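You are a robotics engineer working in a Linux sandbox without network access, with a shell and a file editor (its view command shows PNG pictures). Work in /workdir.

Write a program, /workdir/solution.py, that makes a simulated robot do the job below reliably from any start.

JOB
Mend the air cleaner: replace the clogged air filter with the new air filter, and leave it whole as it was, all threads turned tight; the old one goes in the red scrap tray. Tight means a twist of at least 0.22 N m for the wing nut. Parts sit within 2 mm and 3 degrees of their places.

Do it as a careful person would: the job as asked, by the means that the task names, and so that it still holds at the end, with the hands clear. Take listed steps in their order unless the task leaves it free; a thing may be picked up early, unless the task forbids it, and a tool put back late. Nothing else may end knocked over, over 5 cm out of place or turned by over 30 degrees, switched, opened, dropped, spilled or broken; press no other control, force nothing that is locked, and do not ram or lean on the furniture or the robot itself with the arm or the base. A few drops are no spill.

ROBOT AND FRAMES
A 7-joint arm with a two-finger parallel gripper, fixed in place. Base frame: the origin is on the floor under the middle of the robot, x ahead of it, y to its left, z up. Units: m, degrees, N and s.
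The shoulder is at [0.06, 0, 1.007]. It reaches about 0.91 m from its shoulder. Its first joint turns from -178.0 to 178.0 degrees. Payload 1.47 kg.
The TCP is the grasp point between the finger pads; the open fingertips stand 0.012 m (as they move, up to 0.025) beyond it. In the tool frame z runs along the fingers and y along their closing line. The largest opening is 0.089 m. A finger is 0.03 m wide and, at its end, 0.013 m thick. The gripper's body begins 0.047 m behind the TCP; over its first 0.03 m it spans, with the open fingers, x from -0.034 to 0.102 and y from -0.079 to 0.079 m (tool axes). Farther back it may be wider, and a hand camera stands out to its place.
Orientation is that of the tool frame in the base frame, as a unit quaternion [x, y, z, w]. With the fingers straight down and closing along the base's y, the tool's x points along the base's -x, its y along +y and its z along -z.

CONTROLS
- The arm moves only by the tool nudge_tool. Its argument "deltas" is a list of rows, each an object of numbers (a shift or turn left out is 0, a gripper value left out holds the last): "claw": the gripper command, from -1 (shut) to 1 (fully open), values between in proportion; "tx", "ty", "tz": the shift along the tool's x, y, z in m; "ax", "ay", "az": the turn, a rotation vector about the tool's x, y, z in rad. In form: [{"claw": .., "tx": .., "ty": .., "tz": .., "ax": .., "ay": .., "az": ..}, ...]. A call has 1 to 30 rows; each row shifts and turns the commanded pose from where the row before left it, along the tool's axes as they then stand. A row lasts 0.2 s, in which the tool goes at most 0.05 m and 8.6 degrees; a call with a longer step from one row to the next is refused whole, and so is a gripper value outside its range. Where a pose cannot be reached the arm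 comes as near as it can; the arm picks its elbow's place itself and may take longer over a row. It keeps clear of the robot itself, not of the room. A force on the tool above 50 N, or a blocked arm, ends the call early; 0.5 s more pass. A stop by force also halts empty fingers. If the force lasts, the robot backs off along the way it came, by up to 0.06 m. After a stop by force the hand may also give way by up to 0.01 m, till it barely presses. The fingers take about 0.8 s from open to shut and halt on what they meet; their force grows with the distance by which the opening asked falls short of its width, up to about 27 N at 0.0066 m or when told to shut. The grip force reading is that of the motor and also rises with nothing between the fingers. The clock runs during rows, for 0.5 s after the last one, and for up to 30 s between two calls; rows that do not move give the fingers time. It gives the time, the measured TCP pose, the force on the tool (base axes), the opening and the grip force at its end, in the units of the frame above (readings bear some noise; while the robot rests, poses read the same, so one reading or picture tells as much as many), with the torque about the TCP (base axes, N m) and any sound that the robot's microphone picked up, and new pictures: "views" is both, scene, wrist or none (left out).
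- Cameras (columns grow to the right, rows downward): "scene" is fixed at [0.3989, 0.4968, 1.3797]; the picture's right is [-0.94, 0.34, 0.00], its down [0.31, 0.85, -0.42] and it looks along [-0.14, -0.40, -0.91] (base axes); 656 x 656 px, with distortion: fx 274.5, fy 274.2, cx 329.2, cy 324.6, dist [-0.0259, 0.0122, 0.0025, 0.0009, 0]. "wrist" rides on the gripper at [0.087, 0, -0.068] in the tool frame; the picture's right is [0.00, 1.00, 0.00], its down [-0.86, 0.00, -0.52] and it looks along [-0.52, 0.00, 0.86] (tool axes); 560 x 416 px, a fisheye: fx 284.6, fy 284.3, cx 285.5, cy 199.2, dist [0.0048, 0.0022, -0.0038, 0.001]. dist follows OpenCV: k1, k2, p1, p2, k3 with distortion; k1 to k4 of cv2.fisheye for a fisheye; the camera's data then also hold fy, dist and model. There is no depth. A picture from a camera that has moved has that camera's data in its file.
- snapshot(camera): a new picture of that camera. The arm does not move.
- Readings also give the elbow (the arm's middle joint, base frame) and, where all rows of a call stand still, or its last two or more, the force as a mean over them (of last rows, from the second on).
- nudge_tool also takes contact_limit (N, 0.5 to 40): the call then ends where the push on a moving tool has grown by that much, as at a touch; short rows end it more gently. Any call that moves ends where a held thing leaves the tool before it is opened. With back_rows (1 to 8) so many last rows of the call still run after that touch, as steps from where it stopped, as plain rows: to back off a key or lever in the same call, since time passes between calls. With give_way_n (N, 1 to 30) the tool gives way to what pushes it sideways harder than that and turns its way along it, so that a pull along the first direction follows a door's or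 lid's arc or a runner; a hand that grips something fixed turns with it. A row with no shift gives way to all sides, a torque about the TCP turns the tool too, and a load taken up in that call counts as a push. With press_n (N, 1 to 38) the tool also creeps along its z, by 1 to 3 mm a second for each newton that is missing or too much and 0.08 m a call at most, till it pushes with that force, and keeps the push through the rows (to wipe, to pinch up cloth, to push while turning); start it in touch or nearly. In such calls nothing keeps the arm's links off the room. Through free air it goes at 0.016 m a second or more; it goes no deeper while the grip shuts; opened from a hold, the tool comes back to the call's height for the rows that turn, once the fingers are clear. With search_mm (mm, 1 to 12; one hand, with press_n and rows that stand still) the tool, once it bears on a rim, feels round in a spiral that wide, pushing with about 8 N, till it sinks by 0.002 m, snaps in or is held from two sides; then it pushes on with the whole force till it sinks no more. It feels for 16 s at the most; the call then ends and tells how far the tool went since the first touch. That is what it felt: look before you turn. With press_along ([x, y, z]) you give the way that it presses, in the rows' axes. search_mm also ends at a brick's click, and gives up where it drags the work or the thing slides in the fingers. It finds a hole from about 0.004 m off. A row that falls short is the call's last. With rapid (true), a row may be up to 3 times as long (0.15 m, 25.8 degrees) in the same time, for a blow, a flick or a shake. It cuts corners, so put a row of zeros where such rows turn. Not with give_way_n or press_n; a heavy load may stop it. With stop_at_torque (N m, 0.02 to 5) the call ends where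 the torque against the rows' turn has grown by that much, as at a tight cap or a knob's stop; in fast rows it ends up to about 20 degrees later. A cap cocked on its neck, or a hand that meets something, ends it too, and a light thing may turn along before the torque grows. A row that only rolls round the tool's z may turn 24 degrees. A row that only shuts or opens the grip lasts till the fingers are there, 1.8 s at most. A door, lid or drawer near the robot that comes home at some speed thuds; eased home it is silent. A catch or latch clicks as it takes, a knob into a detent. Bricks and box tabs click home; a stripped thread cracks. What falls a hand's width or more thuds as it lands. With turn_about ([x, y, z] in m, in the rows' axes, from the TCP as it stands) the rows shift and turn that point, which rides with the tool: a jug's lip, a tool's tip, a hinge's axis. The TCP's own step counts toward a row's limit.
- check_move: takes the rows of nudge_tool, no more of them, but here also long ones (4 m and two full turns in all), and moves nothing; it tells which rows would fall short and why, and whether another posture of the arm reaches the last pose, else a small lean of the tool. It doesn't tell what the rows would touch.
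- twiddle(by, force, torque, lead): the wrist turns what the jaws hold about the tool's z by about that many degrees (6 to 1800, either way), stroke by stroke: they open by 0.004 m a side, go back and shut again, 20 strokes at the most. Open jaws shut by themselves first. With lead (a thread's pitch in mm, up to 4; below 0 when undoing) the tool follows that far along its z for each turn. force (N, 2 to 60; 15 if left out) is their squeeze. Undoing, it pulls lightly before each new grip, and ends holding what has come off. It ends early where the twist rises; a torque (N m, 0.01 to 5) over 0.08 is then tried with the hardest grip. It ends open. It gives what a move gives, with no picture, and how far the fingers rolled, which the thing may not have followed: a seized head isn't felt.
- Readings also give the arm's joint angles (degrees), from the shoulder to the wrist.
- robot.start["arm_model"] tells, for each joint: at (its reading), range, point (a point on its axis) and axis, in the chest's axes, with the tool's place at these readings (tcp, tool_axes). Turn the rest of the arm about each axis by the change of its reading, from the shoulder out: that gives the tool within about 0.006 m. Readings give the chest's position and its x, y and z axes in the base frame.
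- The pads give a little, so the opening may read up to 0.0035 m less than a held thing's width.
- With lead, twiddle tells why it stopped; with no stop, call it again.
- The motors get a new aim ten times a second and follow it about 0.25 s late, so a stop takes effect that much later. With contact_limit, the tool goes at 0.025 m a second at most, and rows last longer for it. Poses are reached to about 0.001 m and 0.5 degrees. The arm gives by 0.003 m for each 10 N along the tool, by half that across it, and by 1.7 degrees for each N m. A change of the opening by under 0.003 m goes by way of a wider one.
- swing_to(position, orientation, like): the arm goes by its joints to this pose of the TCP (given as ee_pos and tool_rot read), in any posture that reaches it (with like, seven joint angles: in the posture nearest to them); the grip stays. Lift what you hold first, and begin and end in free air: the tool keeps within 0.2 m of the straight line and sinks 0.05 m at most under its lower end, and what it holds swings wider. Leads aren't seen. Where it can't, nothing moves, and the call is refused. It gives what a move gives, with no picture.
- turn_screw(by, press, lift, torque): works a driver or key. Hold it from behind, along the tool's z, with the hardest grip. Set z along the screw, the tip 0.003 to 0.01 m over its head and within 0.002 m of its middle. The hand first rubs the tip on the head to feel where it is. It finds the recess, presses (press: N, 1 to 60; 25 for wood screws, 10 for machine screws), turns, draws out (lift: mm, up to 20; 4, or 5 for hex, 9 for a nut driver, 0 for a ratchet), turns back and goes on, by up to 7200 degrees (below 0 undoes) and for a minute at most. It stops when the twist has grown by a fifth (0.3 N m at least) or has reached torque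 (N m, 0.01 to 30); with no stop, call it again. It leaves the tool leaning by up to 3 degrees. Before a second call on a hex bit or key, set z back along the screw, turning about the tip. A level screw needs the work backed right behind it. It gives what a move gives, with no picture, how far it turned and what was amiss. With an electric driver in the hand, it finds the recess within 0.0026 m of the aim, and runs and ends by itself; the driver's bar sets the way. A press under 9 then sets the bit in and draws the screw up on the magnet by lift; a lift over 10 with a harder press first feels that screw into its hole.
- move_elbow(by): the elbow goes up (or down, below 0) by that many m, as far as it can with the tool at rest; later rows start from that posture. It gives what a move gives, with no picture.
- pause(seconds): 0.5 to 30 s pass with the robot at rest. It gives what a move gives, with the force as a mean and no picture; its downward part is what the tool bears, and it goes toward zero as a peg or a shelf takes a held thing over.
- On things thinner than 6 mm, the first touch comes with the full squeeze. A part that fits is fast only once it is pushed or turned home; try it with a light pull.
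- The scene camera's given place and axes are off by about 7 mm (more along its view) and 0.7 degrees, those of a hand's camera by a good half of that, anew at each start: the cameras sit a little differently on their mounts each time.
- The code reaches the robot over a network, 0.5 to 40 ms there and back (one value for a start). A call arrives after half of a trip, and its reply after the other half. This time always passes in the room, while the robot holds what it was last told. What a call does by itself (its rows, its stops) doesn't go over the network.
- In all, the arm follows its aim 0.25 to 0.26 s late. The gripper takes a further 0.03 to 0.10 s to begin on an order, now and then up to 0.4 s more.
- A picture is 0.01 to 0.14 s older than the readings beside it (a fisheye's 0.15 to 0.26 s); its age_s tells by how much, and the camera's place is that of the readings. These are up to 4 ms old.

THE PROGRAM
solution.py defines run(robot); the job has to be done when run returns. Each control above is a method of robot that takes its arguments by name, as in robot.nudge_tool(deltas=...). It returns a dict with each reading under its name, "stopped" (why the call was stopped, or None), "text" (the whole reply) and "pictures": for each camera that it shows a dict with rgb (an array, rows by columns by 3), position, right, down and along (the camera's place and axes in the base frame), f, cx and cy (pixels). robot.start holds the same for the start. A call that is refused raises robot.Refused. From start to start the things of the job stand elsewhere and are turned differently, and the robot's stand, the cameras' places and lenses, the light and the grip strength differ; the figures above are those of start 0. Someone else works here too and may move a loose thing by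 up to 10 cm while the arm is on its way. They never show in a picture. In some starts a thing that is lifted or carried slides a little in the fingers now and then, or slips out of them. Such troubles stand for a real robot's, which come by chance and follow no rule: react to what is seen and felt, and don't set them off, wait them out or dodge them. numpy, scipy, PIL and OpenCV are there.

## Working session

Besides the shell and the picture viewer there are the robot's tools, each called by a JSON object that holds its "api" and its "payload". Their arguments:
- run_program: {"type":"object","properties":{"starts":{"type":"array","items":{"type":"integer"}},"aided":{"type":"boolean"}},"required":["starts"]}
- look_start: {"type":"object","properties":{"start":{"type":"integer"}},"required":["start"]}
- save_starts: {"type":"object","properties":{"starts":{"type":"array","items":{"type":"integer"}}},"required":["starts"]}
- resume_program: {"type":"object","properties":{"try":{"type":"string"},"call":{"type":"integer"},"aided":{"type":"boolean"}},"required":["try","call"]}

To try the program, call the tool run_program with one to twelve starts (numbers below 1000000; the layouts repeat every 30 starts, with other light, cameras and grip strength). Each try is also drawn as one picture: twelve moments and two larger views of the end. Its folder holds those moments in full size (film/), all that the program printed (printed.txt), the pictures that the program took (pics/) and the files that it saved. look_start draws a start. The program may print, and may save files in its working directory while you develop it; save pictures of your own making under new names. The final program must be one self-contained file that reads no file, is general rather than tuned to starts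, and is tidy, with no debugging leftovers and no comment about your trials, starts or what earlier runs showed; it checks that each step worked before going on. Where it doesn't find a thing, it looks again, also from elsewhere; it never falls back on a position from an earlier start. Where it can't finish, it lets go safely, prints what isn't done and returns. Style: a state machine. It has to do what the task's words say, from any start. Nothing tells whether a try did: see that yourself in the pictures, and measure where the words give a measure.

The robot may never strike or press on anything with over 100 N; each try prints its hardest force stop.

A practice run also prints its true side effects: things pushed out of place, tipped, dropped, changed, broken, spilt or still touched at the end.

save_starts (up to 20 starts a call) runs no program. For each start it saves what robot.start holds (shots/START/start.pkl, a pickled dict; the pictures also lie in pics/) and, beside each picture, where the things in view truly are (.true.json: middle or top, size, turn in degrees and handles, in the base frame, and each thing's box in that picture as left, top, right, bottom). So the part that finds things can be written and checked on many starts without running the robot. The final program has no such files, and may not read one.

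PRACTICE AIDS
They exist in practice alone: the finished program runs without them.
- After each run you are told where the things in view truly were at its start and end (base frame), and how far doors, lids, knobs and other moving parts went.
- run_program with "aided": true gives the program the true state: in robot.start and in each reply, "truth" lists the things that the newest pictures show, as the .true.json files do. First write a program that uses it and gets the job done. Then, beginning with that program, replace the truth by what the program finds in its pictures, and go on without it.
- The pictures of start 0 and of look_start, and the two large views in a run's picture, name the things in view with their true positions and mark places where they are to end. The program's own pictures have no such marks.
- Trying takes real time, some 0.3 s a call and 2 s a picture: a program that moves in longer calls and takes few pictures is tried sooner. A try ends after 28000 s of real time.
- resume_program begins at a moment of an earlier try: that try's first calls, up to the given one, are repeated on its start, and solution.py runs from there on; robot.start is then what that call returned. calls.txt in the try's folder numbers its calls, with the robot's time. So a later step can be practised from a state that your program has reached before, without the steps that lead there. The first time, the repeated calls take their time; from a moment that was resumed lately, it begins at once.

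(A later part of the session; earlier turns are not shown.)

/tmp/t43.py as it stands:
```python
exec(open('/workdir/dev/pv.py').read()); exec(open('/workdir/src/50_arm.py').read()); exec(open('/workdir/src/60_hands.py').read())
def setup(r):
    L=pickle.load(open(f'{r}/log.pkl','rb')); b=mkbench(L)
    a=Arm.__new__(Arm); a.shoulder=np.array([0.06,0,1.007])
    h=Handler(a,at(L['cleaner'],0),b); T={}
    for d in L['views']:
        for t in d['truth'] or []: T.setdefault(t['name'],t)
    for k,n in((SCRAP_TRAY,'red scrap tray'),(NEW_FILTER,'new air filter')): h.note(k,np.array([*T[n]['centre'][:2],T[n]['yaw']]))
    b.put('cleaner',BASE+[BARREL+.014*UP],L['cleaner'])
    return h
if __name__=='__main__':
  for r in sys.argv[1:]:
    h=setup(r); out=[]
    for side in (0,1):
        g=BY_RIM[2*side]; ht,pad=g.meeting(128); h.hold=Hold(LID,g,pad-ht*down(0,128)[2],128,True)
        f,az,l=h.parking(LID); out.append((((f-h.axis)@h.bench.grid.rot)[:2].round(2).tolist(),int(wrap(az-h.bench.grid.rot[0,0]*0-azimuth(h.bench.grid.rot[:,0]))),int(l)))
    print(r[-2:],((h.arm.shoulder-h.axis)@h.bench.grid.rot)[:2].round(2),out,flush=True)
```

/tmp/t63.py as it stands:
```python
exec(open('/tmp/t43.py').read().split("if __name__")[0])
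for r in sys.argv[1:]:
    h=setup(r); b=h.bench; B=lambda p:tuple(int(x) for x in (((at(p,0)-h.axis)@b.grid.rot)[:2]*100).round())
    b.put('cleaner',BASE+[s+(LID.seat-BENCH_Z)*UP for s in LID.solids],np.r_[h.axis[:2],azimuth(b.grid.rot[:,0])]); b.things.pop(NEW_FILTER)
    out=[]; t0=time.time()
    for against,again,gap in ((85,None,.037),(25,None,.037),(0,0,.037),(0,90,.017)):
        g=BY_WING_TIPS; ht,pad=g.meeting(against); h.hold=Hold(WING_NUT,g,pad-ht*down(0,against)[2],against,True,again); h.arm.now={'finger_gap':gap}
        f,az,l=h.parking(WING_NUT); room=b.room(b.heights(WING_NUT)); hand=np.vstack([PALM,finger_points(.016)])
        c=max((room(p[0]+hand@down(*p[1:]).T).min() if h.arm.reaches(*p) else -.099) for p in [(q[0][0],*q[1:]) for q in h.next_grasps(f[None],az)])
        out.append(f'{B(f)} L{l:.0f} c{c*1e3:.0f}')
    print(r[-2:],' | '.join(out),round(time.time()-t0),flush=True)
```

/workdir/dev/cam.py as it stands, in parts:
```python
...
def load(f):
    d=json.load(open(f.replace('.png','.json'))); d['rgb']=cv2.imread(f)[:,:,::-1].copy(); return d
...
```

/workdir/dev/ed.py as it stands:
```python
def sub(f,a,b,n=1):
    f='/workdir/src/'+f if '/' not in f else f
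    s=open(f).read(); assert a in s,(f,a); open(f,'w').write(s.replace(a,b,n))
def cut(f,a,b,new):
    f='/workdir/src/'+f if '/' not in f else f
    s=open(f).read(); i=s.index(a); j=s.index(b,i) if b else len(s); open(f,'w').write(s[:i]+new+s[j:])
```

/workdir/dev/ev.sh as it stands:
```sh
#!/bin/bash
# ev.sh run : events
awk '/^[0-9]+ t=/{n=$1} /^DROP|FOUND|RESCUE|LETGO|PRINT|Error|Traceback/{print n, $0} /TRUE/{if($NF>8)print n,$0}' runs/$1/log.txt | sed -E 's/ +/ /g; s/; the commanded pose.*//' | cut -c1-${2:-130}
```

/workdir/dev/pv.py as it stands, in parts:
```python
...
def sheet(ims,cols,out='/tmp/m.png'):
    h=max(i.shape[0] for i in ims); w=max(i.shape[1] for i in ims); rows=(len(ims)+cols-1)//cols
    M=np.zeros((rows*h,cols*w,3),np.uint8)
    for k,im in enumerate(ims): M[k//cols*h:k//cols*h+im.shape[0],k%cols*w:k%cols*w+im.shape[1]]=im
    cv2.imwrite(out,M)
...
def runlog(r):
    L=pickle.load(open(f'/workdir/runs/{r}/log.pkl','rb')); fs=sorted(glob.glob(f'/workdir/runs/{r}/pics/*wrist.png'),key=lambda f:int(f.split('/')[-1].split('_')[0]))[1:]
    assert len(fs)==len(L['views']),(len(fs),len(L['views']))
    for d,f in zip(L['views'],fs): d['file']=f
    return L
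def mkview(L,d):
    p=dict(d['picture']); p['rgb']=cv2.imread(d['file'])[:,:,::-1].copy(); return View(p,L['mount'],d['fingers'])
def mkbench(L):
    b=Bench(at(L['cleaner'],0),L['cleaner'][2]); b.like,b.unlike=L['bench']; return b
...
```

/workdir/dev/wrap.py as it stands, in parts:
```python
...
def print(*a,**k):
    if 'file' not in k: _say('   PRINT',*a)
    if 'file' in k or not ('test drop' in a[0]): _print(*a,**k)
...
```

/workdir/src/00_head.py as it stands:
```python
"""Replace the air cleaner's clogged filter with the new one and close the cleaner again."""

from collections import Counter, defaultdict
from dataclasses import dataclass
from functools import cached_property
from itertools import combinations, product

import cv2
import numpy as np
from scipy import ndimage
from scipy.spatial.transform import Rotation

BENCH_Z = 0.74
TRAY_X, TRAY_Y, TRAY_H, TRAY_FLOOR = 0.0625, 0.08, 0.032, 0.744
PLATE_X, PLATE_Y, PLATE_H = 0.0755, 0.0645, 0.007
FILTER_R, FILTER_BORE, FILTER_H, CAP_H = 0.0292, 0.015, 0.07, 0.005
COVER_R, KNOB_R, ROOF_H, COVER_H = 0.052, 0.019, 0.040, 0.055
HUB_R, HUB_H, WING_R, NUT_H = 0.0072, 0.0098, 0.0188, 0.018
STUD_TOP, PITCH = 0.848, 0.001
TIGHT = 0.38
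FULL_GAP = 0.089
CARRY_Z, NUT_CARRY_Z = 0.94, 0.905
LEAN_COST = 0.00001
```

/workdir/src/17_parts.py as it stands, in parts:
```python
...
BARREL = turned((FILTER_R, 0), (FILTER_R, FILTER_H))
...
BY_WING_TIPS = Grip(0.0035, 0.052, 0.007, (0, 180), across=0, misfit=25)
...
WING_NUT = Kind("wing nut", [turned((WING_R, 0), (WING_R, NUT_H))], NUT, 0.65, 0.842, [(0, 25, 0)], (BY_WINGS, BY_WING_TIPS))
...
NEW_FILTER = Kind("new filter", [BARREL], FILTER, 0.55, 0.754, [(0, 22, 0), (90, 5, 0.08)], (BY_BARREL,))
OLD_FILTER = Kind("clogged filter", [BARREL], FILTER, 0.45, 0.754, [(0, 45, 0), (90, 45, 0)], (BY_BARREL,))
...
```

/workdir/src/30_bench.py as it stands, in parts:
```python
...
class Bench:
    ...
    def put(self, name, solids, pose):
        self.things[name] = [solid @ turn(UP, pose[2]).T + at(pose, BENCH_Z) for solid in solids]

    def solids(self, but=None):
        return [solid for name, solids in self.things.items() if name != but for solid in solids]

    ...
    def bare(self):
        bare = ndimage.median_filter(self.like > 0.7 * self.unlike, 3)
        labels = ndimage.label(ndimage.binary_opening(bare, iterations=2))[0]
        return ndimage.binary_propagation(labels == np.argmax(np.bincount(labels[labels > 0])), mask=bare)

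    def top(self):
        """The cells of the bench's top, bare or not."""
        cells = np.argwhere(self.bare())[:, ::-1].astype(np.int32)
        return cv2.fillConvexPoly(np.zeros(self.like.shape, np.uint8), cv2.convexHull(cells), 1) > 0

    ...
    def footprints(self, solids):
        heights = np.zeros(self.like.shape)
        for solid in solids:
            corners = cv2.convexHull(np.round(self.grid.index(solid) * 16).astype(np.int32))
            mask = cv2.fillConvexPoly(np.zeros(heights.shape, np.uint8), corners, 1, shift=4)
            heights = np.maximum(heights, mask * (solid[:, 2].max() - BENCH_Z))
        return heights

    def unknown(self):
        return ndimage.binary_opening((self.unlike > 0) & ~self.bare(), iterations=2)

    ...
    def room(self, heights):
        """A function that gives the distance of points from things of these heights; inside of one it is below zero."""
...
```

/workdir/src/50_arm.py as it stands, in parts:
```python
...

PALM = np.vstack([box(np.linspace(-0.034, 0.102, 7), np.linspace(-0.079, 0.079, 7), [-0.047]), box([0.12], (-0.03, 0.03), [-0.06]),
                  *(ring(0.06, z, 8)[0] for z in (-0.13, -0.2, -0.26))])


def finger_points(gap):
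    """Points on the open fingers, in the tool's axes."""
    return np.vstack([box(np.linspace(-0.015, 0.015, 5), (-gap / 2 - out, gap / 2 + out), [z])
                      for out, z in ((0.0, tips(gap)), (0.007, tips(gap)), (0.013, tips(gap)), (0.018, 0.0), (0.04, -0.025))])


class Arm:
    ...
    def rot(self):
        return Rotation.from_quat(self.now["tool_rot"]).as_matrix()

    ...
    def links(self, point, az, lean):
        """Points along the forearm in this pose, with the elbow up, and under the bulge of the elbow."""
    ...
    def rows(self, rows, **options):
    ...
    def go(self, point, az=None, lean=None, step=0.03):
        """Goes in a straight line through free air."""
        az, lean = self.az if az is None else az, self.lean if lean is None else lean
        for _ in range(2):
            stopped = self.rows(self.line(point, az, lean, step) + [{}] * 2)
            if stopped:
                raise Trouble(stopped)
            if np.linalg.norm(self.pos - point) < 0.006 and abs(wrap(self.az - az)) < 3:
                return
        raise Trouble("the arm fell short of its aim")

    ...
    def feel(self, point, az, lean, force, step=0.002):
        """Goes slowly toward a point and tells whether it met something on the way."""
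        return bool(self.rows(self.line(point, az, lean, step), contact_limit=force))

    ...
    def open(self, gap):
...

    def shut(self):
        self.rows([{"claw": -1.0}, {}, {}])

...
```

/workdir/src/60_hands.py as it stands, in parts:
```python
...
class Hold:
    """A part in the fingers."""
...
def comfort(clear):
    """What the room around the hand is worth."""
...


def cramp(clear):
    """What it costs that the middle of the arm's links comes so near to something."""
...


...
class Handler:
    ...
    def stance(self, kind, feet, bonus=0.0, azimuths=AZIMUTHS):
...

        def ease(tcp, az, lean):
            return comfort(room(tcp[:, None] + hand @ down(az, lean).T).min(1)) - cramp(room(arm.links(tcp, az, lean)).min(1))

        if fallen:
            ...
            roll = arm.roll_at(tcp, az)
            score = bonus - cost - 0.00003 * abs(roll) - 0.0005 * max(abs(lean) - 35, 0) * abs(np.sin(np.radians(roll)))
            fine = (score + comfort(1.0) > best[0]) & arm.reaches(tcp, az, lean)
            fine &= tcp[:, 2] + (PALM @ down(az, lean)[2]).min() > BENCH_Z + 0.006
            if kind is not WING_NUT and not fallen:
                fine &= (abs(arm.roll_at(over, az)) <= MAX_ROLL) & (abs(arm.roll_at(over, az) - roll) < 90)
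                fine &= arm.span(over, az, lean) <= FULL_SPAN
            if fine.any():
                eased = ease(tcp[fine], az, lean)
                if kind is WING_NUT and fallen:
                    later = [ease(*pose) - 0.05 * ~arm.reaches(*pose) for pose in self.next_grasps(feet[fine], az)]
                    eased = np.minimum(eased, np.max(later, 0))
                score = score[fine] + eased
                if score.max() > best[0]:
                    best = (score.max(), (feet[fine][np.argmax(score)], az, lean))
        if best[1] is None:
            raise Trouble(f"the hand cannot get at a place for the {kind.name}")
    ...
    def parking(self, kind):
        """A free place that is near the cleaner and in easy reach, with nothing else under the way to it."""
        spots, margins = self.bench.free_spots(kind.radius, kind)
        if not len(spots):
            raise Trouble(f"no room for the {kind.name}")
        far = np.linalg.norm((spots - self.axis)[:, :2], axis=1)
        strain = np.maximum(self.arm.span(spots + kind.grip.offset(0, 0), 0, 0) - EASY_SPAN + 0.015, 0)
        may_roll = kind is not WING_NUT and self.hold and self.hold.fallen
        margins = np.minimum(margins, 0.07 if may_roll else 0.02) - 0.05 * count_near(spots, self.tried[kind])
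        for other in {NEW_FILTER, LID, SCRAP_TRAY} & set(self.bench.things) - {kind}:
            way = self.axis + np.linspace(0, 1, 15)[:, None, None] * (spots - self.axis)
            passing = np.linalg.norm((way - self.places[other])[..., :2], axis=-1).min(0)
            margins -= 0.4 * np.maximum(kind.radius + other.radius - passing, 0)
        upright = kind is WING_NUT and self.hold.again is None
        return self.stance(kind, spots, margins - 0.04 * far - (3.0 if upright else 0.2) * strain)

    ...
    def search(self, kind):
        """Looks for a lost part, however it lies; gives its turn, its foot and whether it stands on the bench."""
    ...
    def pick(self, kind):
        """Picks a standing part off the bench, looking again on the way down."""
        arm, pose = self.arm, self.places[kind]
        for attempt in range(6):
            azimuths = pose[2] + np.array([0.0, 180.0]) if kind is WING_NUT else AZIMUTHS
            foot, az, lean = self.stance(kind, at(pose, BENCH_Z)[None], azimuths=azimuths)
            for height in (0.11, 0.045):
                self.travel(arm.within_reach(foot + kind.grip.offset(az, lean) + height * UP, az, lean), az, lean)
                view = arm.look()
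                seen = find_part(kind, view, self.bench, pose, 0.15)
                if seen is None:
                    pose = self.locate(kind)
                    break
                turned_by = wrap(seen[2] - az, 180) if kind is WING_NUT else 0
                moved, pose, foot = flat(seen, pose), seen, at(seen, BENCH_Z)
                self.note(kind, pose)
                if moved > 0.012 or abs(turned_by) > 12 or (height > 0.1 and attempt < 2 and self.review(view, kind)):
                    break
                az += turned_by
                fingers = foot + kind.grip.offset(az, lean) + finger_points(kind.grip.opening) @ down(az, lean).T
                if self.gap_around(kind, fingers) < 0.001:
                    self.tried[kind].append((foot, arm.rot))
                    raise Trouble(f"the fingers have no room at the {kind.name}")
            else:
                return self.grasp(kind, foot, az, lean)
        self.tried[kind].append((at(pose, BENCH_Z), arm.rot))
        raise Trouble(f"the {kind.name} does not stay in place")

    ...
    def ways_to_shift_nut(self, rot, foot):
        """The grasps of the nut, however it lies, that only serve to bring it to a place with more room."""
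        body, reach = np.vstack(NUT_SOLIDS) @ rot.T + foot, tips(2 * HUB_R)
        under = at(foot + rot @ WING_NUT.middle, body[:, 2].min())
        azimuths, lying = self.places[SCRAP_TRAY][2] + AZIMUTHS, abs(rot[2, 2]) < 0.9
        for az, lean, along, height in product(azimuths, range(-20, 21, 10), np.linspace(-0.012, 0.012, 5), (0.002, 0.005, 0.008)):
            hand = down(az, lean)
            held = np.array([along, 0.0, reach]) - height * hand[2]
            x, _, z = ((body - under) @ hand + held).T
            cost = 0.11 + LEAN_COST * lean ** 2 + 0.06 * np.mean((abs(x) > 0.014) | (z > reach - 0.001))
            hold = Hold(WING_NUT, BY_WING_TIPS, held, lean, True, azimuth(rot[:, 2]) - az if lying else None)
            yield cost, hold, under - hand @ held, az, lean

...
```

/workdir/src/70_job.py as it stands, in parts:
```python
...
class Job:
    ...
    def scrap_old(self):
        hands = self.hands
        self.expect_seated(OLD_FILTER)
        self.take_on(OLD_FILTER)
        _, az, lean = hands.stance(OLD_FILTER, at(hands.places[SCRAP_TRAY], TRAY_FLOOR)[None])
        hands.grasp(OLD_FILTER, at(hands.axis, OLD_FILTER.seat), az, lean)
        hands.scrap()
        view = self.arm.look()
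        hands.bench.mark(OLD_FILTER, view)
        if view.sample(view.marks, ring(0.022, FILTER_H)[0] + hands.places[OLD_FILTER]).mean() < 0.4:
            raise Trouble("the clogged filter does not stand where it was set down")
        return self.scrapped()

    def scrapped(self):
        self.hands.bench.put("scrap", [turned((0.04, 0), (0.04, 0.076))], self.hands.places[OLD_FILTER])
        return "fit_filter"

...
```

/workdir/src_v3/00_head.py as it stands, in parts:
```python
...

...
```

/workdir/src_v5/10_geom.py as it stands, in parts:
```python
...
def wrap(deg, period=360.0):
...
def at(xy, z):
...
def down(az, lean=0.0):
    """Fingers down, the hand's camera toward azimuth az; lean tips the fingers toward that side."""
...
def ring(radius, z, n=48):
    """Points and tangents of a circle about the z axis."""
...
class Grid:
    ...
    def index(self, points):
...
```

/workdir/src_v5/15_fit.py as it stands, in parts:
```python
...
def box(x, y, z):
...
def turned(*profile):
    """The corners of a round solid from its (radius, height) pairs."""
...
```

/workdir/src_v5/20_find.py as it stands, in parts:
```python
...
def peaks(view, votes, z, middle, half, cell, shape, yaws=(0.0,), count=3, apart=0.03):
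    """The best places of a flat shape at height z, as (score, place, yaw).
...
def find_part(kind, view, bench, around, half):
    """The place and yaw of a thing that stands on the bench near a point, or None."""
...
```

```bash
cd /workdir; cat > /tmp/t64.py <<'E'
import re,sys,glob,numpy as np
exec(open('/workdir/src/00_head.py').read()); exec(open('/workdir/src/10_geom.py').read())
for f in sorted(sum((glob.glob(f'runs/{p}*/log.txt') for p in sys.argv[1:]),[])):
    found=None; feel=None
    for l in open(f):
        m=re.match(r'\s+FOUND wing nut \[(.*)\] tilt (\d+) toward (\S+)',l)
        if m: found=(np.array(m[1].split(),float),int(m[2]),int(m[3]))
        m=re.match(r'(\d+) t=\S+ (\S+) .*p=\[(.*?)\] az=(\S+) L=(\S+) gap=(\S+).*F=\[(.*?)\]',l)
        if m and m[2].endswith('rescue/feel'): feel=(m,'STOP' in l)
        if m and m[2].endswith('rescue/shut'): shut=m
        if m and m[2].endswith('rescue/lift/rise/feel') and found and found[1]>60:
            g=feel[0]; R=down(float(g[4]),float(g[5])); p=np.array(g[3].split(),float); tip=p+24.3*R[:,2]
            if abs(wrap(found[2]-float(g[4]),180))>25 or float(shut[6])<30:
                print(f[5:-8],g[1],'tilt',found[1],'axis-az',round(wrap(found[2]-float(g[4]))),'L',g[5],'nut in tool',(R.T@(found[0]-p)).round(),'tip z',round(tip[2]-740,1),'touch' if feel[1] else '','gap',shut[6],m[6],'F',shut[7])
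E
python3 /tmp/t64.py 037 039 040 041; bash dev/f.sh 041_start76 352 360 150;  bash dev/f.sh 041_start76 448 452 150; bash dev/f.sh 041_start86 324 330 150
```

```text
037_start101 142 tilt 119 axis-az 150 L 10.1 nut in tool [ 9.  1. 17.] tip z 2.7  gap 13.7 13.7 F 0.7 -0.6 2.7
039_start100 148 tilt 125 axis-az -45 L 5.2 nut in tool [-9. -0. 18.] tip z 1.6  gap 14.7 14.7 F 0.3 0.6 1.3
039_start101 357 tilt 117 axis-az 0 L -10.1 nut in tool [-10.   1.  18.] tip z 5.5 touch gap 24.2 14.6 F -6.1 -22.5 14.9
039_start101 458 tilt 90 axis-az 150 L 0.4 nut in tool [11.  1. 21.] tip z 3.4  gap 10.5 10.5 F 0.3 0.2 0.0
039_start101 480 tilt 90 axis-az 0 L -5.1 nut in tool [-14.  -2.  20.] tip z 1.7  gap 10.8 10.8 F -0.6 0.5 4.3
039_start101 498 tilt 90 axis-az -135 L -5.0 nut in tool [12. -2. 18.] tip z 2.4  gap 11.6 11.6 F 0.0 0.0 0.2
039_start107 1206 tilt 90 axis-az 150 L -30.1 nut in tool [10. -0. 23.] tip z 12.1 touch gap 17.0 9.5 F 0.1 0.6 3.7
039_start109 382 tilt 109 axis-az 15 L -9.9 nut in tool [-13.   1.  22.] tip z 4.7 touch gap 3.1 3.1 F 0.9 1.9 1.6
040_start100 156 tilt 163 axis-az 50 L 11.2 nut in tool [-13.  -2.  30.] tip z 21.4  gap 14.8 14.8 F 0.4 0.1 5.4
040_start100 183 tilt 90 axis-az 163 L 9.9 nut in tool [-0. -1. 23.] tip z 6.2  gap 14.0 14.0 F 0.0 -0.1 0.3
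040_start100 214 tilt 90 axis-az -153 L -9.9 nut in tool [-6. -1. 23.] tip z 4.9  gap 30.7 30.7 F -0.1 0.3 -0.0
040_start107 166 tilt 85 axis-az -158 L 19.9 nut in tool [ 7.  0. 23.] tip z 10.9 touch gap 22.7 3.6 F -0.8 -6.3 9.7
040_start109 304 tilt 90 axis-az -92 L -0.3 nut in tool [-5. -0. 19.] tip z 2.1  gap 17.5 17.5 F -0.3 -0.1 0.1
040_start110 156 tilt 90 axis-az 143 L -20.0 nut in tool [-6. -1. 27.] tip z 7.2  gap 9.2 9.2 F 0.0 -0.1 1.7
041_start76 322 tilt 116 axis-az 71 L 10.2 nut in tool [ 8.  0. 21.] tip z 3.1  gap 9.6 9.6 F -0.7 -0.2 3.4
041_start76 393 tilt 124 axis-az 147 L 9.8 nut in tool [-6.  1. 18.] tip z 1.8  gap 10.4 9.1 F -0.9 0.5 5.8
041_start76 631 tilt 113 axis-az -37 L 9.9 nut in tool [ 8. -0. 22.] tip z 3.2  gap 29.2 0.0 F 0.2 -0.6 0.3
041_start76 646 tilt 121 axis-az 48 L 20.0 nut in tool [-5. -0. 22.] tip z 6.7  gap 9.2 9.2 F -0.2 -0.5 1.9
041_start76 670 tilt 90 axis-az 15 L -4.9 nut in tool [-13.   1.  20.] tip z 1.4  gap 14.9 14.9 F 0.0 -0.4 1.7
041_start86 229 tilt 124 axis-az 7 L 20.3 nut in tool [ 6. -1. 23.] tip z 3.6 touch gap 0.0 0.0 F -0.7 -0.5 7.5
041_start86 249 tilt 119 axis-az -22 L 20.2 nut in tool [-6.  0. 22.] tip z 7.2  gap 8.7 8.7 F -0.2 0.4 2.5
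041_start86 273 tilt 90 axis-az 152 L 9.9 nut in tool [-12.   0.  23.] tip z 8.0 touch gap 0.0 0.0 F 0.0 0.0 0.2
041_start86 291 tilt 90 axis-az -90 L -0.4 nut in tool [-12.   0.  27.] tip z 9.8  gap 9.0 9.0 F 0.2 0.2 -0.1
041_start96 205 tilt 146 axis-az -168 L 9.8 nut in tool [11.  0. 26.] tip z 9.0 touch gap 23.3 11.1 F 21.1 10.8 -1.6
041_start96 225 tilt 133 axis-az -16 L 10.0 nut in tool [-6. -1. 22.] tip z 6.5 touch gap 0.0 0.0 F -1.0 1.4 8.0
041_start96 244 tilt 90 axis-az -63 L 10.0 nut in tool [-1.  5. 26.] tip z 9.3  gap 9.2 9.2 F -2.1 -1.1 4.6
352 rescue/lift/check_hold/look 1 p=[725.4 61.0 905.4] az=15.3 L=-5.1 gap=37.5 F=[0.5 -0.1 -0.5] q3=4 q7=-8 
 HELD wing nut [-13.2 0.0 19.7] yaw 103.0 tilt 90
353 park/carry/travel/go/go 4 p=[722.5 96.9 905.1] az=15.3 L=-5.1 gap=37.5 F=[0.2 0.2 -0.1] q3=5 q7=-5 
354 park/carry/travel/go/go 9 p=[767.6 102.9 904.6] az=-14.8 L=34.9 gap=37.5 F=[-0.1 0.3 0.0] q3=-15 q7=42 
355 park/carry/travel/go/go 11 p=[637.7 325.5 905.2] az=-15.3 L=34.6 gap=37.5 F=[-0.5 0.5 -0.0] q3=-22 q7=74 
356 park/carry/travel/go/go 6 p=[637.0 322.2 905.7] az=-15.0 L=60.2 gap=37.5 F=[0.3 -0.1 -0.1] q3=-47 q7=117 
357 park/carry/check_hold/look 1 p=[637.1 322.2 905.7] az=-15.0 L=60.2 gap=37.5 F=[0.3 -0.3 -0.2] q3=-47 q7=117 
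 HELD wing nut [-13.4 -0.3 18.2] yaw 61.0 tilt 24
358 park/set_down/travel move_elbow {'by': 0.2} p=[637.3 322.1 906.2] az=-15.1 L=60.2 gap=37.5 F=[-0.3 0.0 0.8] q3=-23 q7=122 
359 park/set_down/travel/feel 21 {cl: 5.0} p=[637.7 324.0 821.0] az=-14.9 L=60.1 gap=37.5 F=[0.1 0.4 0.2] q3=-23 q7=134 STOP row 20: touch
360 lift/rise/feel 6 {cl: 12.0} p=[636.8 324.2 845.8] az=-14.7 L=60.0 gap=37.5 F=[0.5 0.2 0.1] q3=-22 q7=130 
448 park/carry/travel/go/go 12 p=[578.4 265.8 905.5] az=-60.1 L=34.9 gap=37.9 F=[-0.2 0.2 -0.3] q3=-34 q7=105 
449 park/carry/travel/go/go 6 p=[578.3 265.5 904.6] az=-59.8 L=60.1 gap=37.9 F=[0.1 0.1 -0.2] q3=-42 q7=116 
450 park/carry/check_hold/look 1 p=[578.6 265.5 904.8] az=-59.9 L=59.9 gap=37.9 F=[0.1 0.0 -0.0] q3=-42 q7=116 
 HELD wing nut [-10.6 -0.8 19.3] yaw 18.0 tilt 26
451 park/set_down/travel move_elbow {'by': 0.2} p=[578.8 265.6 903.9] az=-59.8 L=60.1 gap=37.9 F=[0.1 0.3 -1.4] q3=-26 q7=122 
452 park/set_down/travel/feel 21 {cl: 5.0} p=[578.9 266.0 820.1] az=-59.8 L=59.7 gap=37.9 F=[0.2 0.6 0.9] q3=-24 q7=128 STOP row 20: touch
324 park/carry/travel/go/go 12 p=[143.9 702.3 905.3] az=14.9 L=34.9 gap=37.4 F=[0.1 0.1 0.1] q3=1 q7=94 
325 park/carry/travel/go/go 5 p=[120.9 631.7 905.0] az=14.9 L=34.9 gap=37.4 F=[-0.2 -0.4 0.1] q3=1 q7=102 
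326 park/carry/travel/go/go 6 p=[120.7 632.8 905.8] az=15.1 L=60.2 gap=37.4 F=[-0.0 -0.2 -0.2] q3=-7 q7=122 
327 park/carry/check_hold/look 1 p=[120.7 632.8 905.8] az=15.1 L=60.2 gap=37.4 F=[-0.2 0.1 -0.2] q3=-7 q7=122 
 HELD wing nut [-14.0 -0.7 19.4] yaw -65.0 tilt 25
328 park/set_down/travel move_elbow {'by': 0.2} p=[120.8 632.8 905.8] az=15.1 L=60.2 gap=37.4 F=[-1.2 -0.2 -0.4] q3=-7 q7=122 
329 park/set_down/travel/feel 21 {cl: 5.0} p=[119.2 632.4 820.6] az=15.2 L=60.1 gap=37.4 F=[-1.0 0.3 -0.2] q3=-7 q7=130 STOP row 19: touch
330 lift/rise/feel 6 {cl: 12.0} p=[119.5 633.0 841.8] az=15.1 L=60.1 gap=0.0 F=[0.1 -0.3 0.7] q3=-7 q7=128 STOP row 6: the held thing left the tool
```

```bash
cd /workdir; cat > /tmp/e6.py <<'E'
exec(open('/workdir/dev/ed.py').read())
H='60_hands.py'; J='70_job.py'; A='50_arm.py'
cut(A,"PALM = ","def finger_points",'''PALM = np.vstack([box(np.linspace(-0.034, 0.102, 7), np.linspace(-0.079, 0.079, 7), [-0.047]), box([0.12], (-0.03, 0.03), [-0.06]),
                  box([-0.034], np.linspace(-0.06, 0.06, 5), (-0.075, -0.1)), *(ring(0.06, z, 8)[0] for z in (-0.13, -0.165, -0.2, -0.26))])


''')
sub(H,"""        def ease(tcp, az, lean):
            return comfort(room(tcp[:, None] + hand @ down(az, lean).T).min(1)) - cramp(room(arm.links(tcp, az, lean)).min(1))
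""","""        def ease(tcp, az, lean, toll=0.0):
            clear = room(tcp[:, None] + hand @ down(az, lean).T).min(1)
            return comfort(clear) - toll * (clear < 0.002) - cramp(room(arm.links(tcp, az, lean)).min(1))
""")
sub(H,"eased = ease(tcp[fine], az, lean)","eased = ease(tcp[fine], az, lean, 0.3 * fallen)")
sub(H,"margins - 0.04 * far - (3.0 if upright else 0.2) * strain)","margins - 0.04 * far - 0.2 * strain - upright * np.minimum(3 * strain, 0.1))")
sub(H,"""        for attempt in range(6):
            azimuths""","""        for attempt in range(6):
            self.tried[kind].append((at(pose, BENCH_Z), arm.rot))
            azimuths""")
sub(H,"                    self.tried[kind].append((foot, arm.rot))\n","")
sub(H,"        self.tried[kind].append((at(pose, BENCH_Z), arm.rot))\n        raise Trouble","        raise Trouble")
cut(H,"        for az, lean, along, height in product(azimuths","            hold = Hold(WING_NUT, BY_WING_TIPS","""        for az, lean, along, floor in product(azimuths, range(-20, 41, 10), np.linspace(-0.012, 0.012, 5), (0.001, PLATE_H)):
            hand = down(az, lean)
            held = np.array([along, 0.0, reach]) - (floor + 0.015 * abs(hand[2, 0]) + along * hand[2, 0]) * hand[2]
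            x, _, z = ((body - under) @ hand + held).T
            cost = 0.09 + LEAN_COST * lean ** 2 + 0.12 * np.mean((abs(x) > 0.014) | (z > reach - 0.001))
""")
sub(J,"""        return self.scrapped()

    def scrapped(self):
        self.hands.bench.put("scrap", [turned((0.04, 0), (0.04, 0.076))], self.hands.places[OLD_FILTER])
""","""        return self.scrapped(np.eye(3), hands.places[OLD_FILTER])

    def scrapped(self, rot, foot):
        self.hands.bench.things["scrap"] = [BARREL * 1.08 @ rot.T + foot]
""")
sub(J,"            return self.scrapped()","            return self.scrapped(rot, foot)")
sub('/workdir/dev/resume.py',"self.scrapped()","self.scrapped(np.eye(3),at(h.places[OLD_FILTER],TRAY_FLOOR))")
E
python3 /tmp/e6.py; bash dev/mk.sh
sed -i "s/b.things.pop(NEW_FILTER)/b.things.pop(NEW_FILTER); b.things['scrap']=[BARREL*1.08+at(h.places[SCRAP_TRAY],TRAY_FLOOR)]/; s/((85,None,.037),(25,None,.037),(0,0,.037),(0,90,.017))/((85,None,.037),(25,None,.037))/" /tmp/t63.py
sed -i "s/out.append(f'{B(f)} L{l:.0f} c{c\*1e3:.0f}')/own=room(h.tcp_for(f,az,l)+np.vstack([PALM,finger_points(.052)])@down(az,l).T).min(); out.append(f'{B(f)} L{l:.0f} own{own*1e3:.0f} c{c*1e3:.0f}')/" /tmp/t63.py
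(python3 /tmp/t63.py runs/022_start{60..71} runs/025_start{84..86} > /tmp/a.txt &  python3 /tmp/t63.py runs/023_start{72..83} runs/025_start{87..89} > /tmp/b.txt; wait); cat /tmp/a.txt /tmp/b.txt
```

```text
60 (-13, -10) L60 own27 c41 | (-12, -11) L25 own25 c42 7
61 (-24, 0) L55 own11 c9 | (-15, -3) L25 own28 c41 9
62 (-19, -1) L60 own28 c26 | (-17, 1) L25 own26 c38 6
63 (-24, 7) L50 own29 c22 | (-17, 7) L20 own26 c39 7
64 (-12, -11) L60 own26 c42 | (-12, -11) L25 own25 c42 4
65 (-24, 7) L55 own17 c22 | (-15, 7) L15 own25 c26 6
66 (27, -9) L60 own24 c25 | (27, -10) L5 own22 c26 8
67 (26, -12) L60 own6 c32 | (-16, 4) L25 own32 c29 8
68 (10, -8) L45 own10 c13 | (27, -10) L15 own9 c20 12
69 (-24, 7) L55 own17 c17 | (-17, 1) L20 own25 c42 8
70 (-16, 6) L45 own11 c29 | (-15, 6) L25 own31 c26 9
71 (-23, 7) L50 own22 c32 | (-15, 7) L25 own35 c30 10
84 (-24, 6) L55 own16 c18 | (-17, 1) L20 own25 c27 10
85 (-13, -10) L60 own27 c47 | (-14, -9) L25 own32 c47 6
86 (-16, 2) L45 own6 c28 | (-16, 2) L15 own26 c46 12
72 (-14, -2) L60 own26 c41 | (-14, -5) L25 own25 c34 7
73 (-15, 7) L45 own6 c23 | (-16, 4) L25 own32 c28 12
74 (-15, 1) L45 own4 c12 | (-13, 1) L25 own17 c20 10
75 (28, -10) L55 own5 c4 | (-11, 7) L15 own10 c19 7
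76 (-17, 7) L45 own7 c48 | (-15, 6) L15 own26 c31 10
77 (-13, -11) L60 own25 c48 | (-16, 4) L25 own26 c28 7
78 (-13, -11) L60 own24 c28 | (-16, 4) L25 own27 c28 7
79 (-14, -5) L60 own26 c43 | (-15, -5) L25 own26 c48 6
80 (28, 6) L60 own5 c2 | (-19, 7) L25 own25 c50 9
81 (-14, -7) L60 own26 c43 | (-14, -8) L25 own27 c47 7
82 (11, -7) L45 own11 c11 | (11, -7) L25 own13 c11 13
83 (-18, 4) L45 own10 c49 | (-16, 2) L15 own26 c57 13
87 (10, -5) L45 own8 c6 | (-12, 7) L10 own10 c27 14
88 (-20, 7) L50 own15 c53 | (-16, 5) L25 own37 c28 10
89 (-9, -11) L60 own23 c22 | (-11, -12) L25 own26 c46 6
```

```bash
cd /workdir; cat > /tmp/t65.py <<'E'
import re,glob
out=[]
for f in sorted(glob.glob('runs/0[2-4]*/log.txt')):
    nut=False; rel=None
    for l in open(f):
        if 'RESCUE' in l: nut='wing nut' in l
        m=re.search(r'LETGO lean (\S+) of (\S+)',l)
        if m and nut and abs(int(m[2]))>40: rel=(int(m[2])-int(m[1]),int(m[1]),held)
        m=re.search(r'HELD wing nut .* tilt (\d+)',l)
        if m: held=int(m[1])
        m=re.search(r'TRUE wing nut .* tilt (\d+)',l)
        if m and rel: out.append((rel[2],rel[0],int(m[1]),f[5:-8])); rel=None
for o in sorted(out): print(o,end=' ')
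E
python3 /tmp/t65.py; bash dev/ev.sh 041_start76 110 | uniq -f1 | tail -n +34 | head -30
```

```text
(24, 26, 0, '022_start71') (25, 25, 0, '040_start109') (25, 25, 0, '040_start110') (26, 25, 0, '036_start101') (29, 25, 0, '040_start107') (29, 25, 0, '041_start96') (30, 30, 0, '040_start100') (31, 40, 0, '041_start76') (34, 30, 0, '039_start100') (35, 35, 0, '041_start82') (38, 35, 0, '039_start101') (60, 35, 0, '036_start101') 484 RESCUE wing nut grip 1 against 85 lean -5 gap 37.1
486 PRINT recover: a part slipped out of the fingers
532 RESCUE wing nut grip 1 against 15 lean 15 gap 38.1
540 LETGO lean 10 of 15
604 DROP ('wing nut', True) 57
604 PRINT start_nut: test drop
609 TRUE wing nut [637 327 747] yaw -3.0 tilt 112
621 FOUND wing nut [637 327 747] tilt 111 toward 86 merit 0.84 from axis 130
627 FOUND wing nut [637 327 747] tilt 113 toward 86 merit 0.79 from axis 129
632 RESCUE wing nut grip 1 against 10 lean 10 gap 29.2
633 PRINT recover: a part slipped out of the fingers
638 TRUE wing nut [648 320 746] yaw -84.0 tilt 123
642 FOUND wing nut [648 319 747] tilt 121 toward 6 merit 0.85 from axis 120
647 RESCUE wing nut grip 1 against 20 lean 20 gap 9.2
655 LETGO lean 20 of 20
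660 TRUE wing nut [713 66 747] yaw -60.0 tilt 90
664 FOUND wing nut [712 64 747] tilt 90 toward 30 merit 0.82 from axis 144
671 RESCUE wing nut grip 1 against 85 lean -5 gap 14.9
683 LETGO lean 45 of 85
693 FOUND wing nut [734 39 749] tilt 0 toward 7 merit 0.79 from axis 175
701 RESCUE wing nut grip 1 against 0 lean 0 gap 38.1
709 LETGO lean 0 of 0
720 FOUND wing nut [741 29 749] tilt 0 toward 39 merit 0.79 from axis 187
725 RESCUE wing nut grip 0 against 0 lean 0 gap 3.0
735 LETGO lean 0 of 0
891 PRINT The air cleaner is mended.
```

```bash
cd /workdir; awk '/^[0-9]+ t=/{n=$1} n>=180&&n<=206' runs/039_start107/log.txt | grep -E "look|fit|PRINT" | cut -c1-150 | head -40; grep -l "does not stay" runs/*/log.txt
```

```text
180 t=311.9 fit_filter/fit_part/pick/locate/view_from/look 1 {'views': 'wrist'} p=[383.0 586.3 939.2] az=-0.2 L=0.0 gap=73.8 ff=0.2 F=[0.5 -0.2 0.2] T
   fit find_part/best_standing [0.384, 0.5862, 2.5738] 0.99
181 t=314.8 fit_filter/fit_part/pick/travel/feel 6 {'contact_limit': 5.0} p=[385.2 586.1 913.3] az=-0.2 L=0.0 gap=73.6 ff=0.0 F=[0.0 0.4 0.3] Tz=-0.01
182 t=315.5 fit_filter/fit_part/pick/look 1 {'views': 'wrist'} p=[385.1 586.3 913.8] az=-0.2 L=0.0 gap=74.1 ff=0.0 F=[-0.0 0.2 -0.4] Tz=0.0 q3=22 q7=6
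   fit find_part/best_standing [0.384, 0.5863, 1.0748] 0.97
183 t=319.0 fit_filter/fit_part/pick/travel/feel 14 {'contact_limit': 5.0} p=[383.6 586.8 847.4] az=0.1 L=0.0 gap=74.1 ff=0.0 F=[-0.6 0.1 0.4] Tz=0.01
184 t=319.7 fit_filter/fit_part/pick/look 1 {'views': 'wrist'} p=[383.7 586.7 847.5] az=0.1 L=0.0 gap=74.1 ff=0.0 F=[-0.1 0.2 0.1] Tz=0.02 q3=24 q7=70
185 t=321.5 fit_filter/fit_part/pick/locate/view_from/travel/go 6  p=[384.9 586.5 941.0] az=0.1 L=0.0 gap=74.1 ff=0.1 F=[-0.2 -0.5 0.5] Tz=0.0 q3=24 q
186 t=322.3 fit_filter/fit_part/pick/locate/view_from/look 1 {'views': 'wrist'} p=[385.0 586.4 940.7] az=0.1 L=0.0 gap=74.1 ff=0.0 F=[0.2 -0.1 -0.1] T
187 t=324.1 fit_filter/fit_part/pick/locate/view_from/travel/go/go 6  p=[435.7 498.6 940.9] az=0.1 L=0.0 gap=74.1 ff=0.1 F=[-0.2 -0.3 -0.3] Tz=-0.05 q
188 t=324.9 fit_filter/fit_part/pick/locate/view_from/look 1 {'views': 'wrist'} p=[435.6 498.7 940.7] az=0.1 L=0.0 gap=74.1 ff=0.1 F=[-0.1 -0.3 0.1] T
   fit find_part/best_standing [0.3837, 0.5875, 2.0305] 0.82
189 t=328.6 fit_filter/fit_part/pick/travel/go/go 6  p=[382.4 587.7 938.4] az=0.2 L=-0.1 gap=73.7 ff=0.1 F=[-0.1 0.5 0.1] Tz=-0.02 q3=23 q7=68  
190 t=330.1 fit_filter/fit_part/pick/travel/feel 5 {'contact_limit': 5.0} p=[384.8 587.8 914.2] az=0.1 L=-0.1 gap=73.8 ff=0.1 F=[0.1 0.4 -0.2] Tz=-0.0
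191 t=330.8 fit_filter/fit_part/pick/look 1 {'views': 'wrist'} p=[384.3 587.8 914.1] az=0.2 L=-0.1 gap=73.8 ff=0.1 F=[0.0 -0.2 0.1] Tz=0.0 q3=23 q7=68
   fit find_part/best_standing [0.3836, 0.5863, 1.211] 0.95
192 t=334.3 fit_filter/fit_part/pick/travel/feel 14 {'contact_limit': 5.0} p=[384.5 586.6 849.7] az=-0.2 L=-0.1 gap=73.4 ff=0.1 F=[-0.1 -0.1 0.0] Tz=-
193 t=335.0 fit_filter/fit_part/pick/look 1 {'views': 'wrist'} p=[384.3 586.7 849.8] az=-0.2 L=-0.1 gap=73.4 ff=0.1 F=[0.1 0.0 -0.1] Tz=-0.01 q3=22 q7
194 t=336.9 fit_filter/fit_part/pick/locate/view_from/travel/go 6  p=[383.0 585.5 937.9] az=-0.3 L=0.5 gap=73.8 ff=0.1 F=[0.1 -0.5 0.2] Tz=-0.03 q3=22
195 t=337.6 fit_filter/fit_part/pick/locate/view_from/look 1 {'views': 'wrist'} p=[382.9 585.4 937.9] az=-0.3 L=0.5 gap=73.8 ff=0.0 F=[-0.2 0.1 -0.1] 
   fit find_part/best_standing [0.3843, 0.5862, 0.6602] 0.98
196 t=340.9 fit_filter/fit_part/pick/travel/feel 5 {'contact_limit': 5.0} p=[384.1 586.6 912.3] az=0.3 L=-0.1 gap=73.8 ff=0.0 F=[-0.4 -0.3 0.2] Tz=0.0
197 t=341.6 fit_filter/fit_part/pick/look 1 {'views': 'wrist'} p=[384.3 586.4 913.0] az=0.2 L=-0.1 gap=73.8 ff=0.1 F=[0.0 0.0 -0.0] Tz=0.01 q3=22 q7=6
198 t=342.9 fit_filter/fit_part/pick/locate/view_from/travel/go 3  p=[385.1 587.1 941.1] az=0.2 L=-0.1 gap=73.8 ff=0.1 F=[0.0 -0.1 0.5] Tz=0.01 q3=22 
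199 t=343.6 fit_filter/fit_part/pick/locate/view_from/look 1 {'views': 'wrist'} p=[385.1 587.1 940.7] az=0.2 L=-0.1 gap=73.8 ff=0.0 F=[0.0 0.1 0.2] Tz
   fit find_part/best_standing [0.3841, 0.5862, 2.1222] 0.97
200 t=347.0 fit_filter/fit_part/pick/travel/feel 6 {'contact_limit': 5.0} p=[382.9 585.6 913.7] az=-0.3 L=-0.1 gap=73.5 ff=0.1 F=[-0.3 0.6 -0.5] Tz=0.
201 t=347.8 fit_filter/fit_part/pick/look 1 {'views': 'wrist'} p=[382.8 585.7 914.1] az=-0.3 L=-0.1 gap=74.2 ff=0.1 F=[0.2 -0.1 -0.1] Tz=-0.03 q3=24 q
202 t=349.0 fit_filter/fit_part/pick/locate/view_from/travel/go 3  p=[383.1 587.3 939.9] az=-0.3 L=-0.0 gap=73.6 ff=0.0 F=[-0.1 0.3 0.4] Tz=0.02 q3=24
203 t=349.7 fit_filter/fit_part/pick/locate/view_from/look 1 {'views': 'wrist'} p=[383.1 587.3 939.6] az=-0.3 L=-0.0 gap=73.6 ff=0.0 F=[-0.2 0.1 0.1] 
204 t=351.6 fit_filter/fit_part/pick/locate/view_from/travel/go/go 6  p=[437.2 498.9 939.6] az=-0.2 L=-0.1 gap=74.0 ff=0.0 F=[0.2 -0.3 0.2] Tz=-0.02 q
205 t=352.4 fit_filter/fit_part/pick/locate/view_from/look 1 {'views': 'wrist'} p=[437.1 499.1 939.6] az=-0.2 L=-0.1 gap=74.0 ff=0.0 F=[0.0 -0.1 -0.3]
   fit find_part/best_standing [0.3836, 0.5874, 3.0813] 0.84
   PRINT fit_filter: the new filter does not stay in place
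runs/025_start84/log.txt
runs/037_start100/log.txt
runs/039_start101/log.txt
runs/039_start107/log.txt
runs/039_start109/log.txt
```

```bash
cd /workdir; cat > /tmp/t66.py <<'E'
exec(open('/tmp/t43.py').read().split("if __name__")[0])
res=[]; ims={}
for r in sorted(glob.glob('runs/02[235]*')+glob.glob('runs/03[679]*')+glob.glob('runs/04*')):
    try: h=setup(r)
    except Exception as e: continue
    b=h.bench; top=b.top(); d=(ndimage.distance_transform_edt(top)-ndimage.distance_transform_edt(~top))*5
    ij=b.grid.index(at(h.places[NEW_FILTER],0)); m=pick(d.astype(np.float32),ij); res.append((round(float(m)),r[5:]))
    im=np.zeros(top.shape+(3,),np.uint8); im[top]=60; im[b.bare()]=(0,160,0); im[b.unknown()]+=np.uint8((0,0,120)); im[b.footprints(b.solids())>0]=(200,100,0)
    im=cv2.resize(im[::-1],None,fx=2,fy=2,interpolation=0); cv2.putText(im,r[5:],(5,20),0,.6,(255,255,255),1); ims[r[5:]]=im
res.sort(); print(res[:14]); sheet([ims[r] for _,r in res[:6]],3)
E
python3 /tmp/t66.py
```

```text
[(65, '022_start69'), (66, '036_start99'), (167, '022_start71'), (190, '025_start84'), (191, '023_start81'), (191, '039_start107'), (193, '040_start107'), (199, '023_start83'), (199, '039_start108'), (200, '023_start78'), (201, '036_start101'), (201, '039_start101'), (202, '039_start111'), (206, '037_start101')]
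```

View /tmp/m.png

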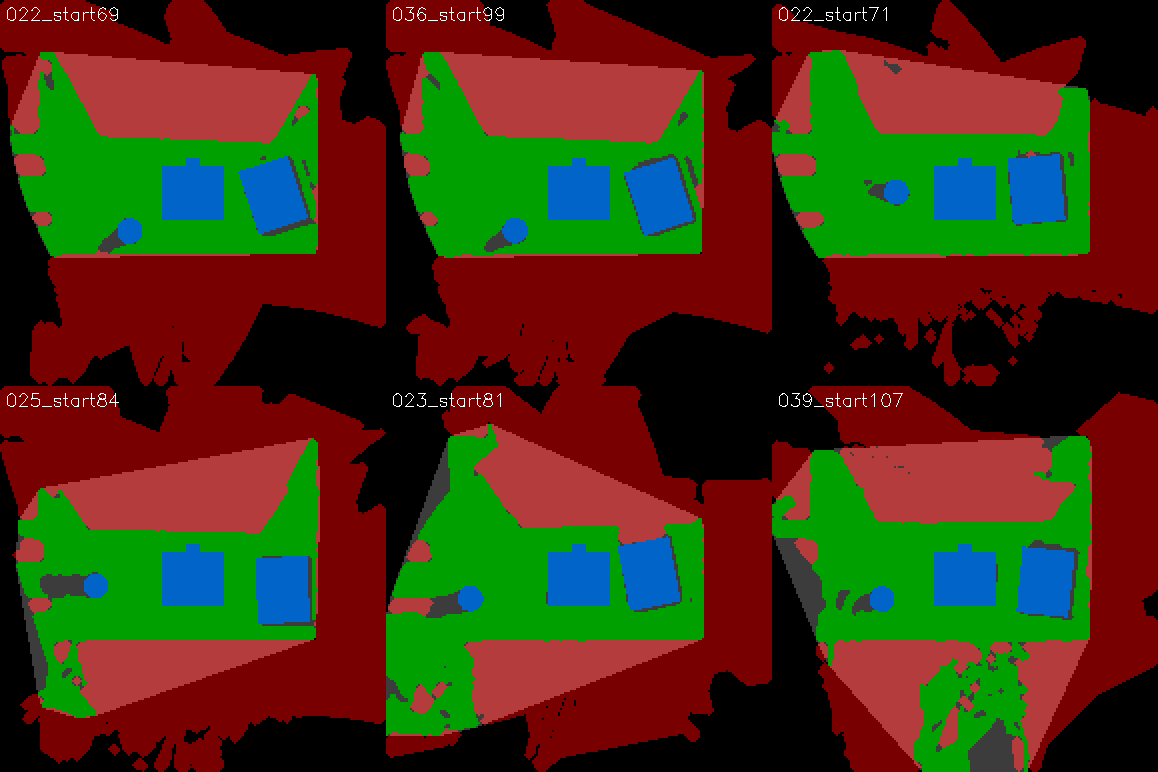

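```bash
cd /workdir; cat > /tmp/t67.py <<'E'
exec(open('/tmp/t43.py').read().split("if __name__")[0])
L=runlog('039_start107'); b=mkbench(L); h=setup('runs/039_start107'); ims=[]
for d in L['views']:
    if d['call'] in (182,184,186,197):
        v=mkview(L,d); p=h.places[NEW_FILTER]
        sp=peaks(v,v.red,BENCH_Z+FILTER_H,p,0.15,0.002,ring_shape)
        print(d['call'],[(round(s,2),(q-at(p,BENCH_Z))[:2].round(3).tolist()) for s,q,_ in sp],find_part(NEW_FILTER,v,h.bench,p,.15))
        if d['call'] in (184,186,197): ims+=[v.rgb[:,:,::-1].astype(np.uint8)]; ims+=[np.dstack([v.red*255]*3).astype(np.uint8)]
sheet(ims[::2]+ims[1::2],3)
E2={}
for r in sorted(glob.glob('runs/02[235]*')+glob.glob('runs/036*')):
    L=pickle.load(open(f'{r}/log.pkl','rb')); b=mkbench(L); bare=b.bare(); x,y=b.grid.x[0],b.grid.y[:,0]
    share=bare[:,abs(x)<.2].mean(1); rows=np.where((share>.7)&(y<-.07))[0]; e=rows[-1]
    while share[e-1]>.7: e-=1
    E2.setdefault(int(r.split('start')[1])%30,[]).append((round(y[e]*1e3),int(bare[y<y[e]-.02].sum())))
print(sorted(E2.items()))
E
python3 /tmp/t67.py
```

```text
182 [(0.31, [0.002, 0.0]), (0.1, [0.036, -0.02]), (0.07, [0.034, 0.022])] [0.384  0.5863 2.0961]
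184 [(0.18, [0.006, 0.0]), (0.08, [0.04, -0.018]), (0.06, [-0.03, 0.004])] None
186 [(0.15, [0.0, 0.0]), (0.09, [0.036, -0.02]), (0.05, [0.034, 0.018])] None
197 [(0.18, [0.002, 0.0]), (0.07, [0.036, -0.022]), (0.05, [0.036, 0.018])] None
[(0, [(-150, 2121), (-150, 1060)]), (1, [(-150, 1340), (-150, 136)]), (2, [(-150, 1128), (-150, 1048)]), (3, [(-150, 478), (-150, 2346)]), (4, [(-150, 1500), (-150, 803)]), (5, [(-155, 190), (-155, 136)]), (6, [(-150, 1105), (-150, 1093)]), (7, [(-150, 1896), (-150, 1306)]), (8, [(-150, 926), (-150, 887)]), (9, [(-150, 0), (-150, 0)]), (10, [(-150, 905), (-150, 981)]), (11, [(-150, 0), (-150, 59)]), (12, [(-155, 1056), (-150, 299)]), (13, [(-150, 209), (-150, 953), (-150, 583)]), (14, [(-150, 1760), (-150, 1819), (-150, 15)]), (15, [(-150, 753), (-150, 1099)]), (16, [(-150, 1324)]), (17, [(-150, 791)]), (18, [(-150, 814)]), (19, [(-150, 652)]), (20, [(-150, 934)]), (21, [(-150, 1645)]), (22, [(-150, 1010)]), (23, [(-150, 0)]), (24, [(-150, 561)]), (25, [(-155, 3734)]), (26, [(-150, 1422)]), (27, [(-150, 1240)]), (28, [(-150, 539)]), (29, [(-150, 1053)])]
```

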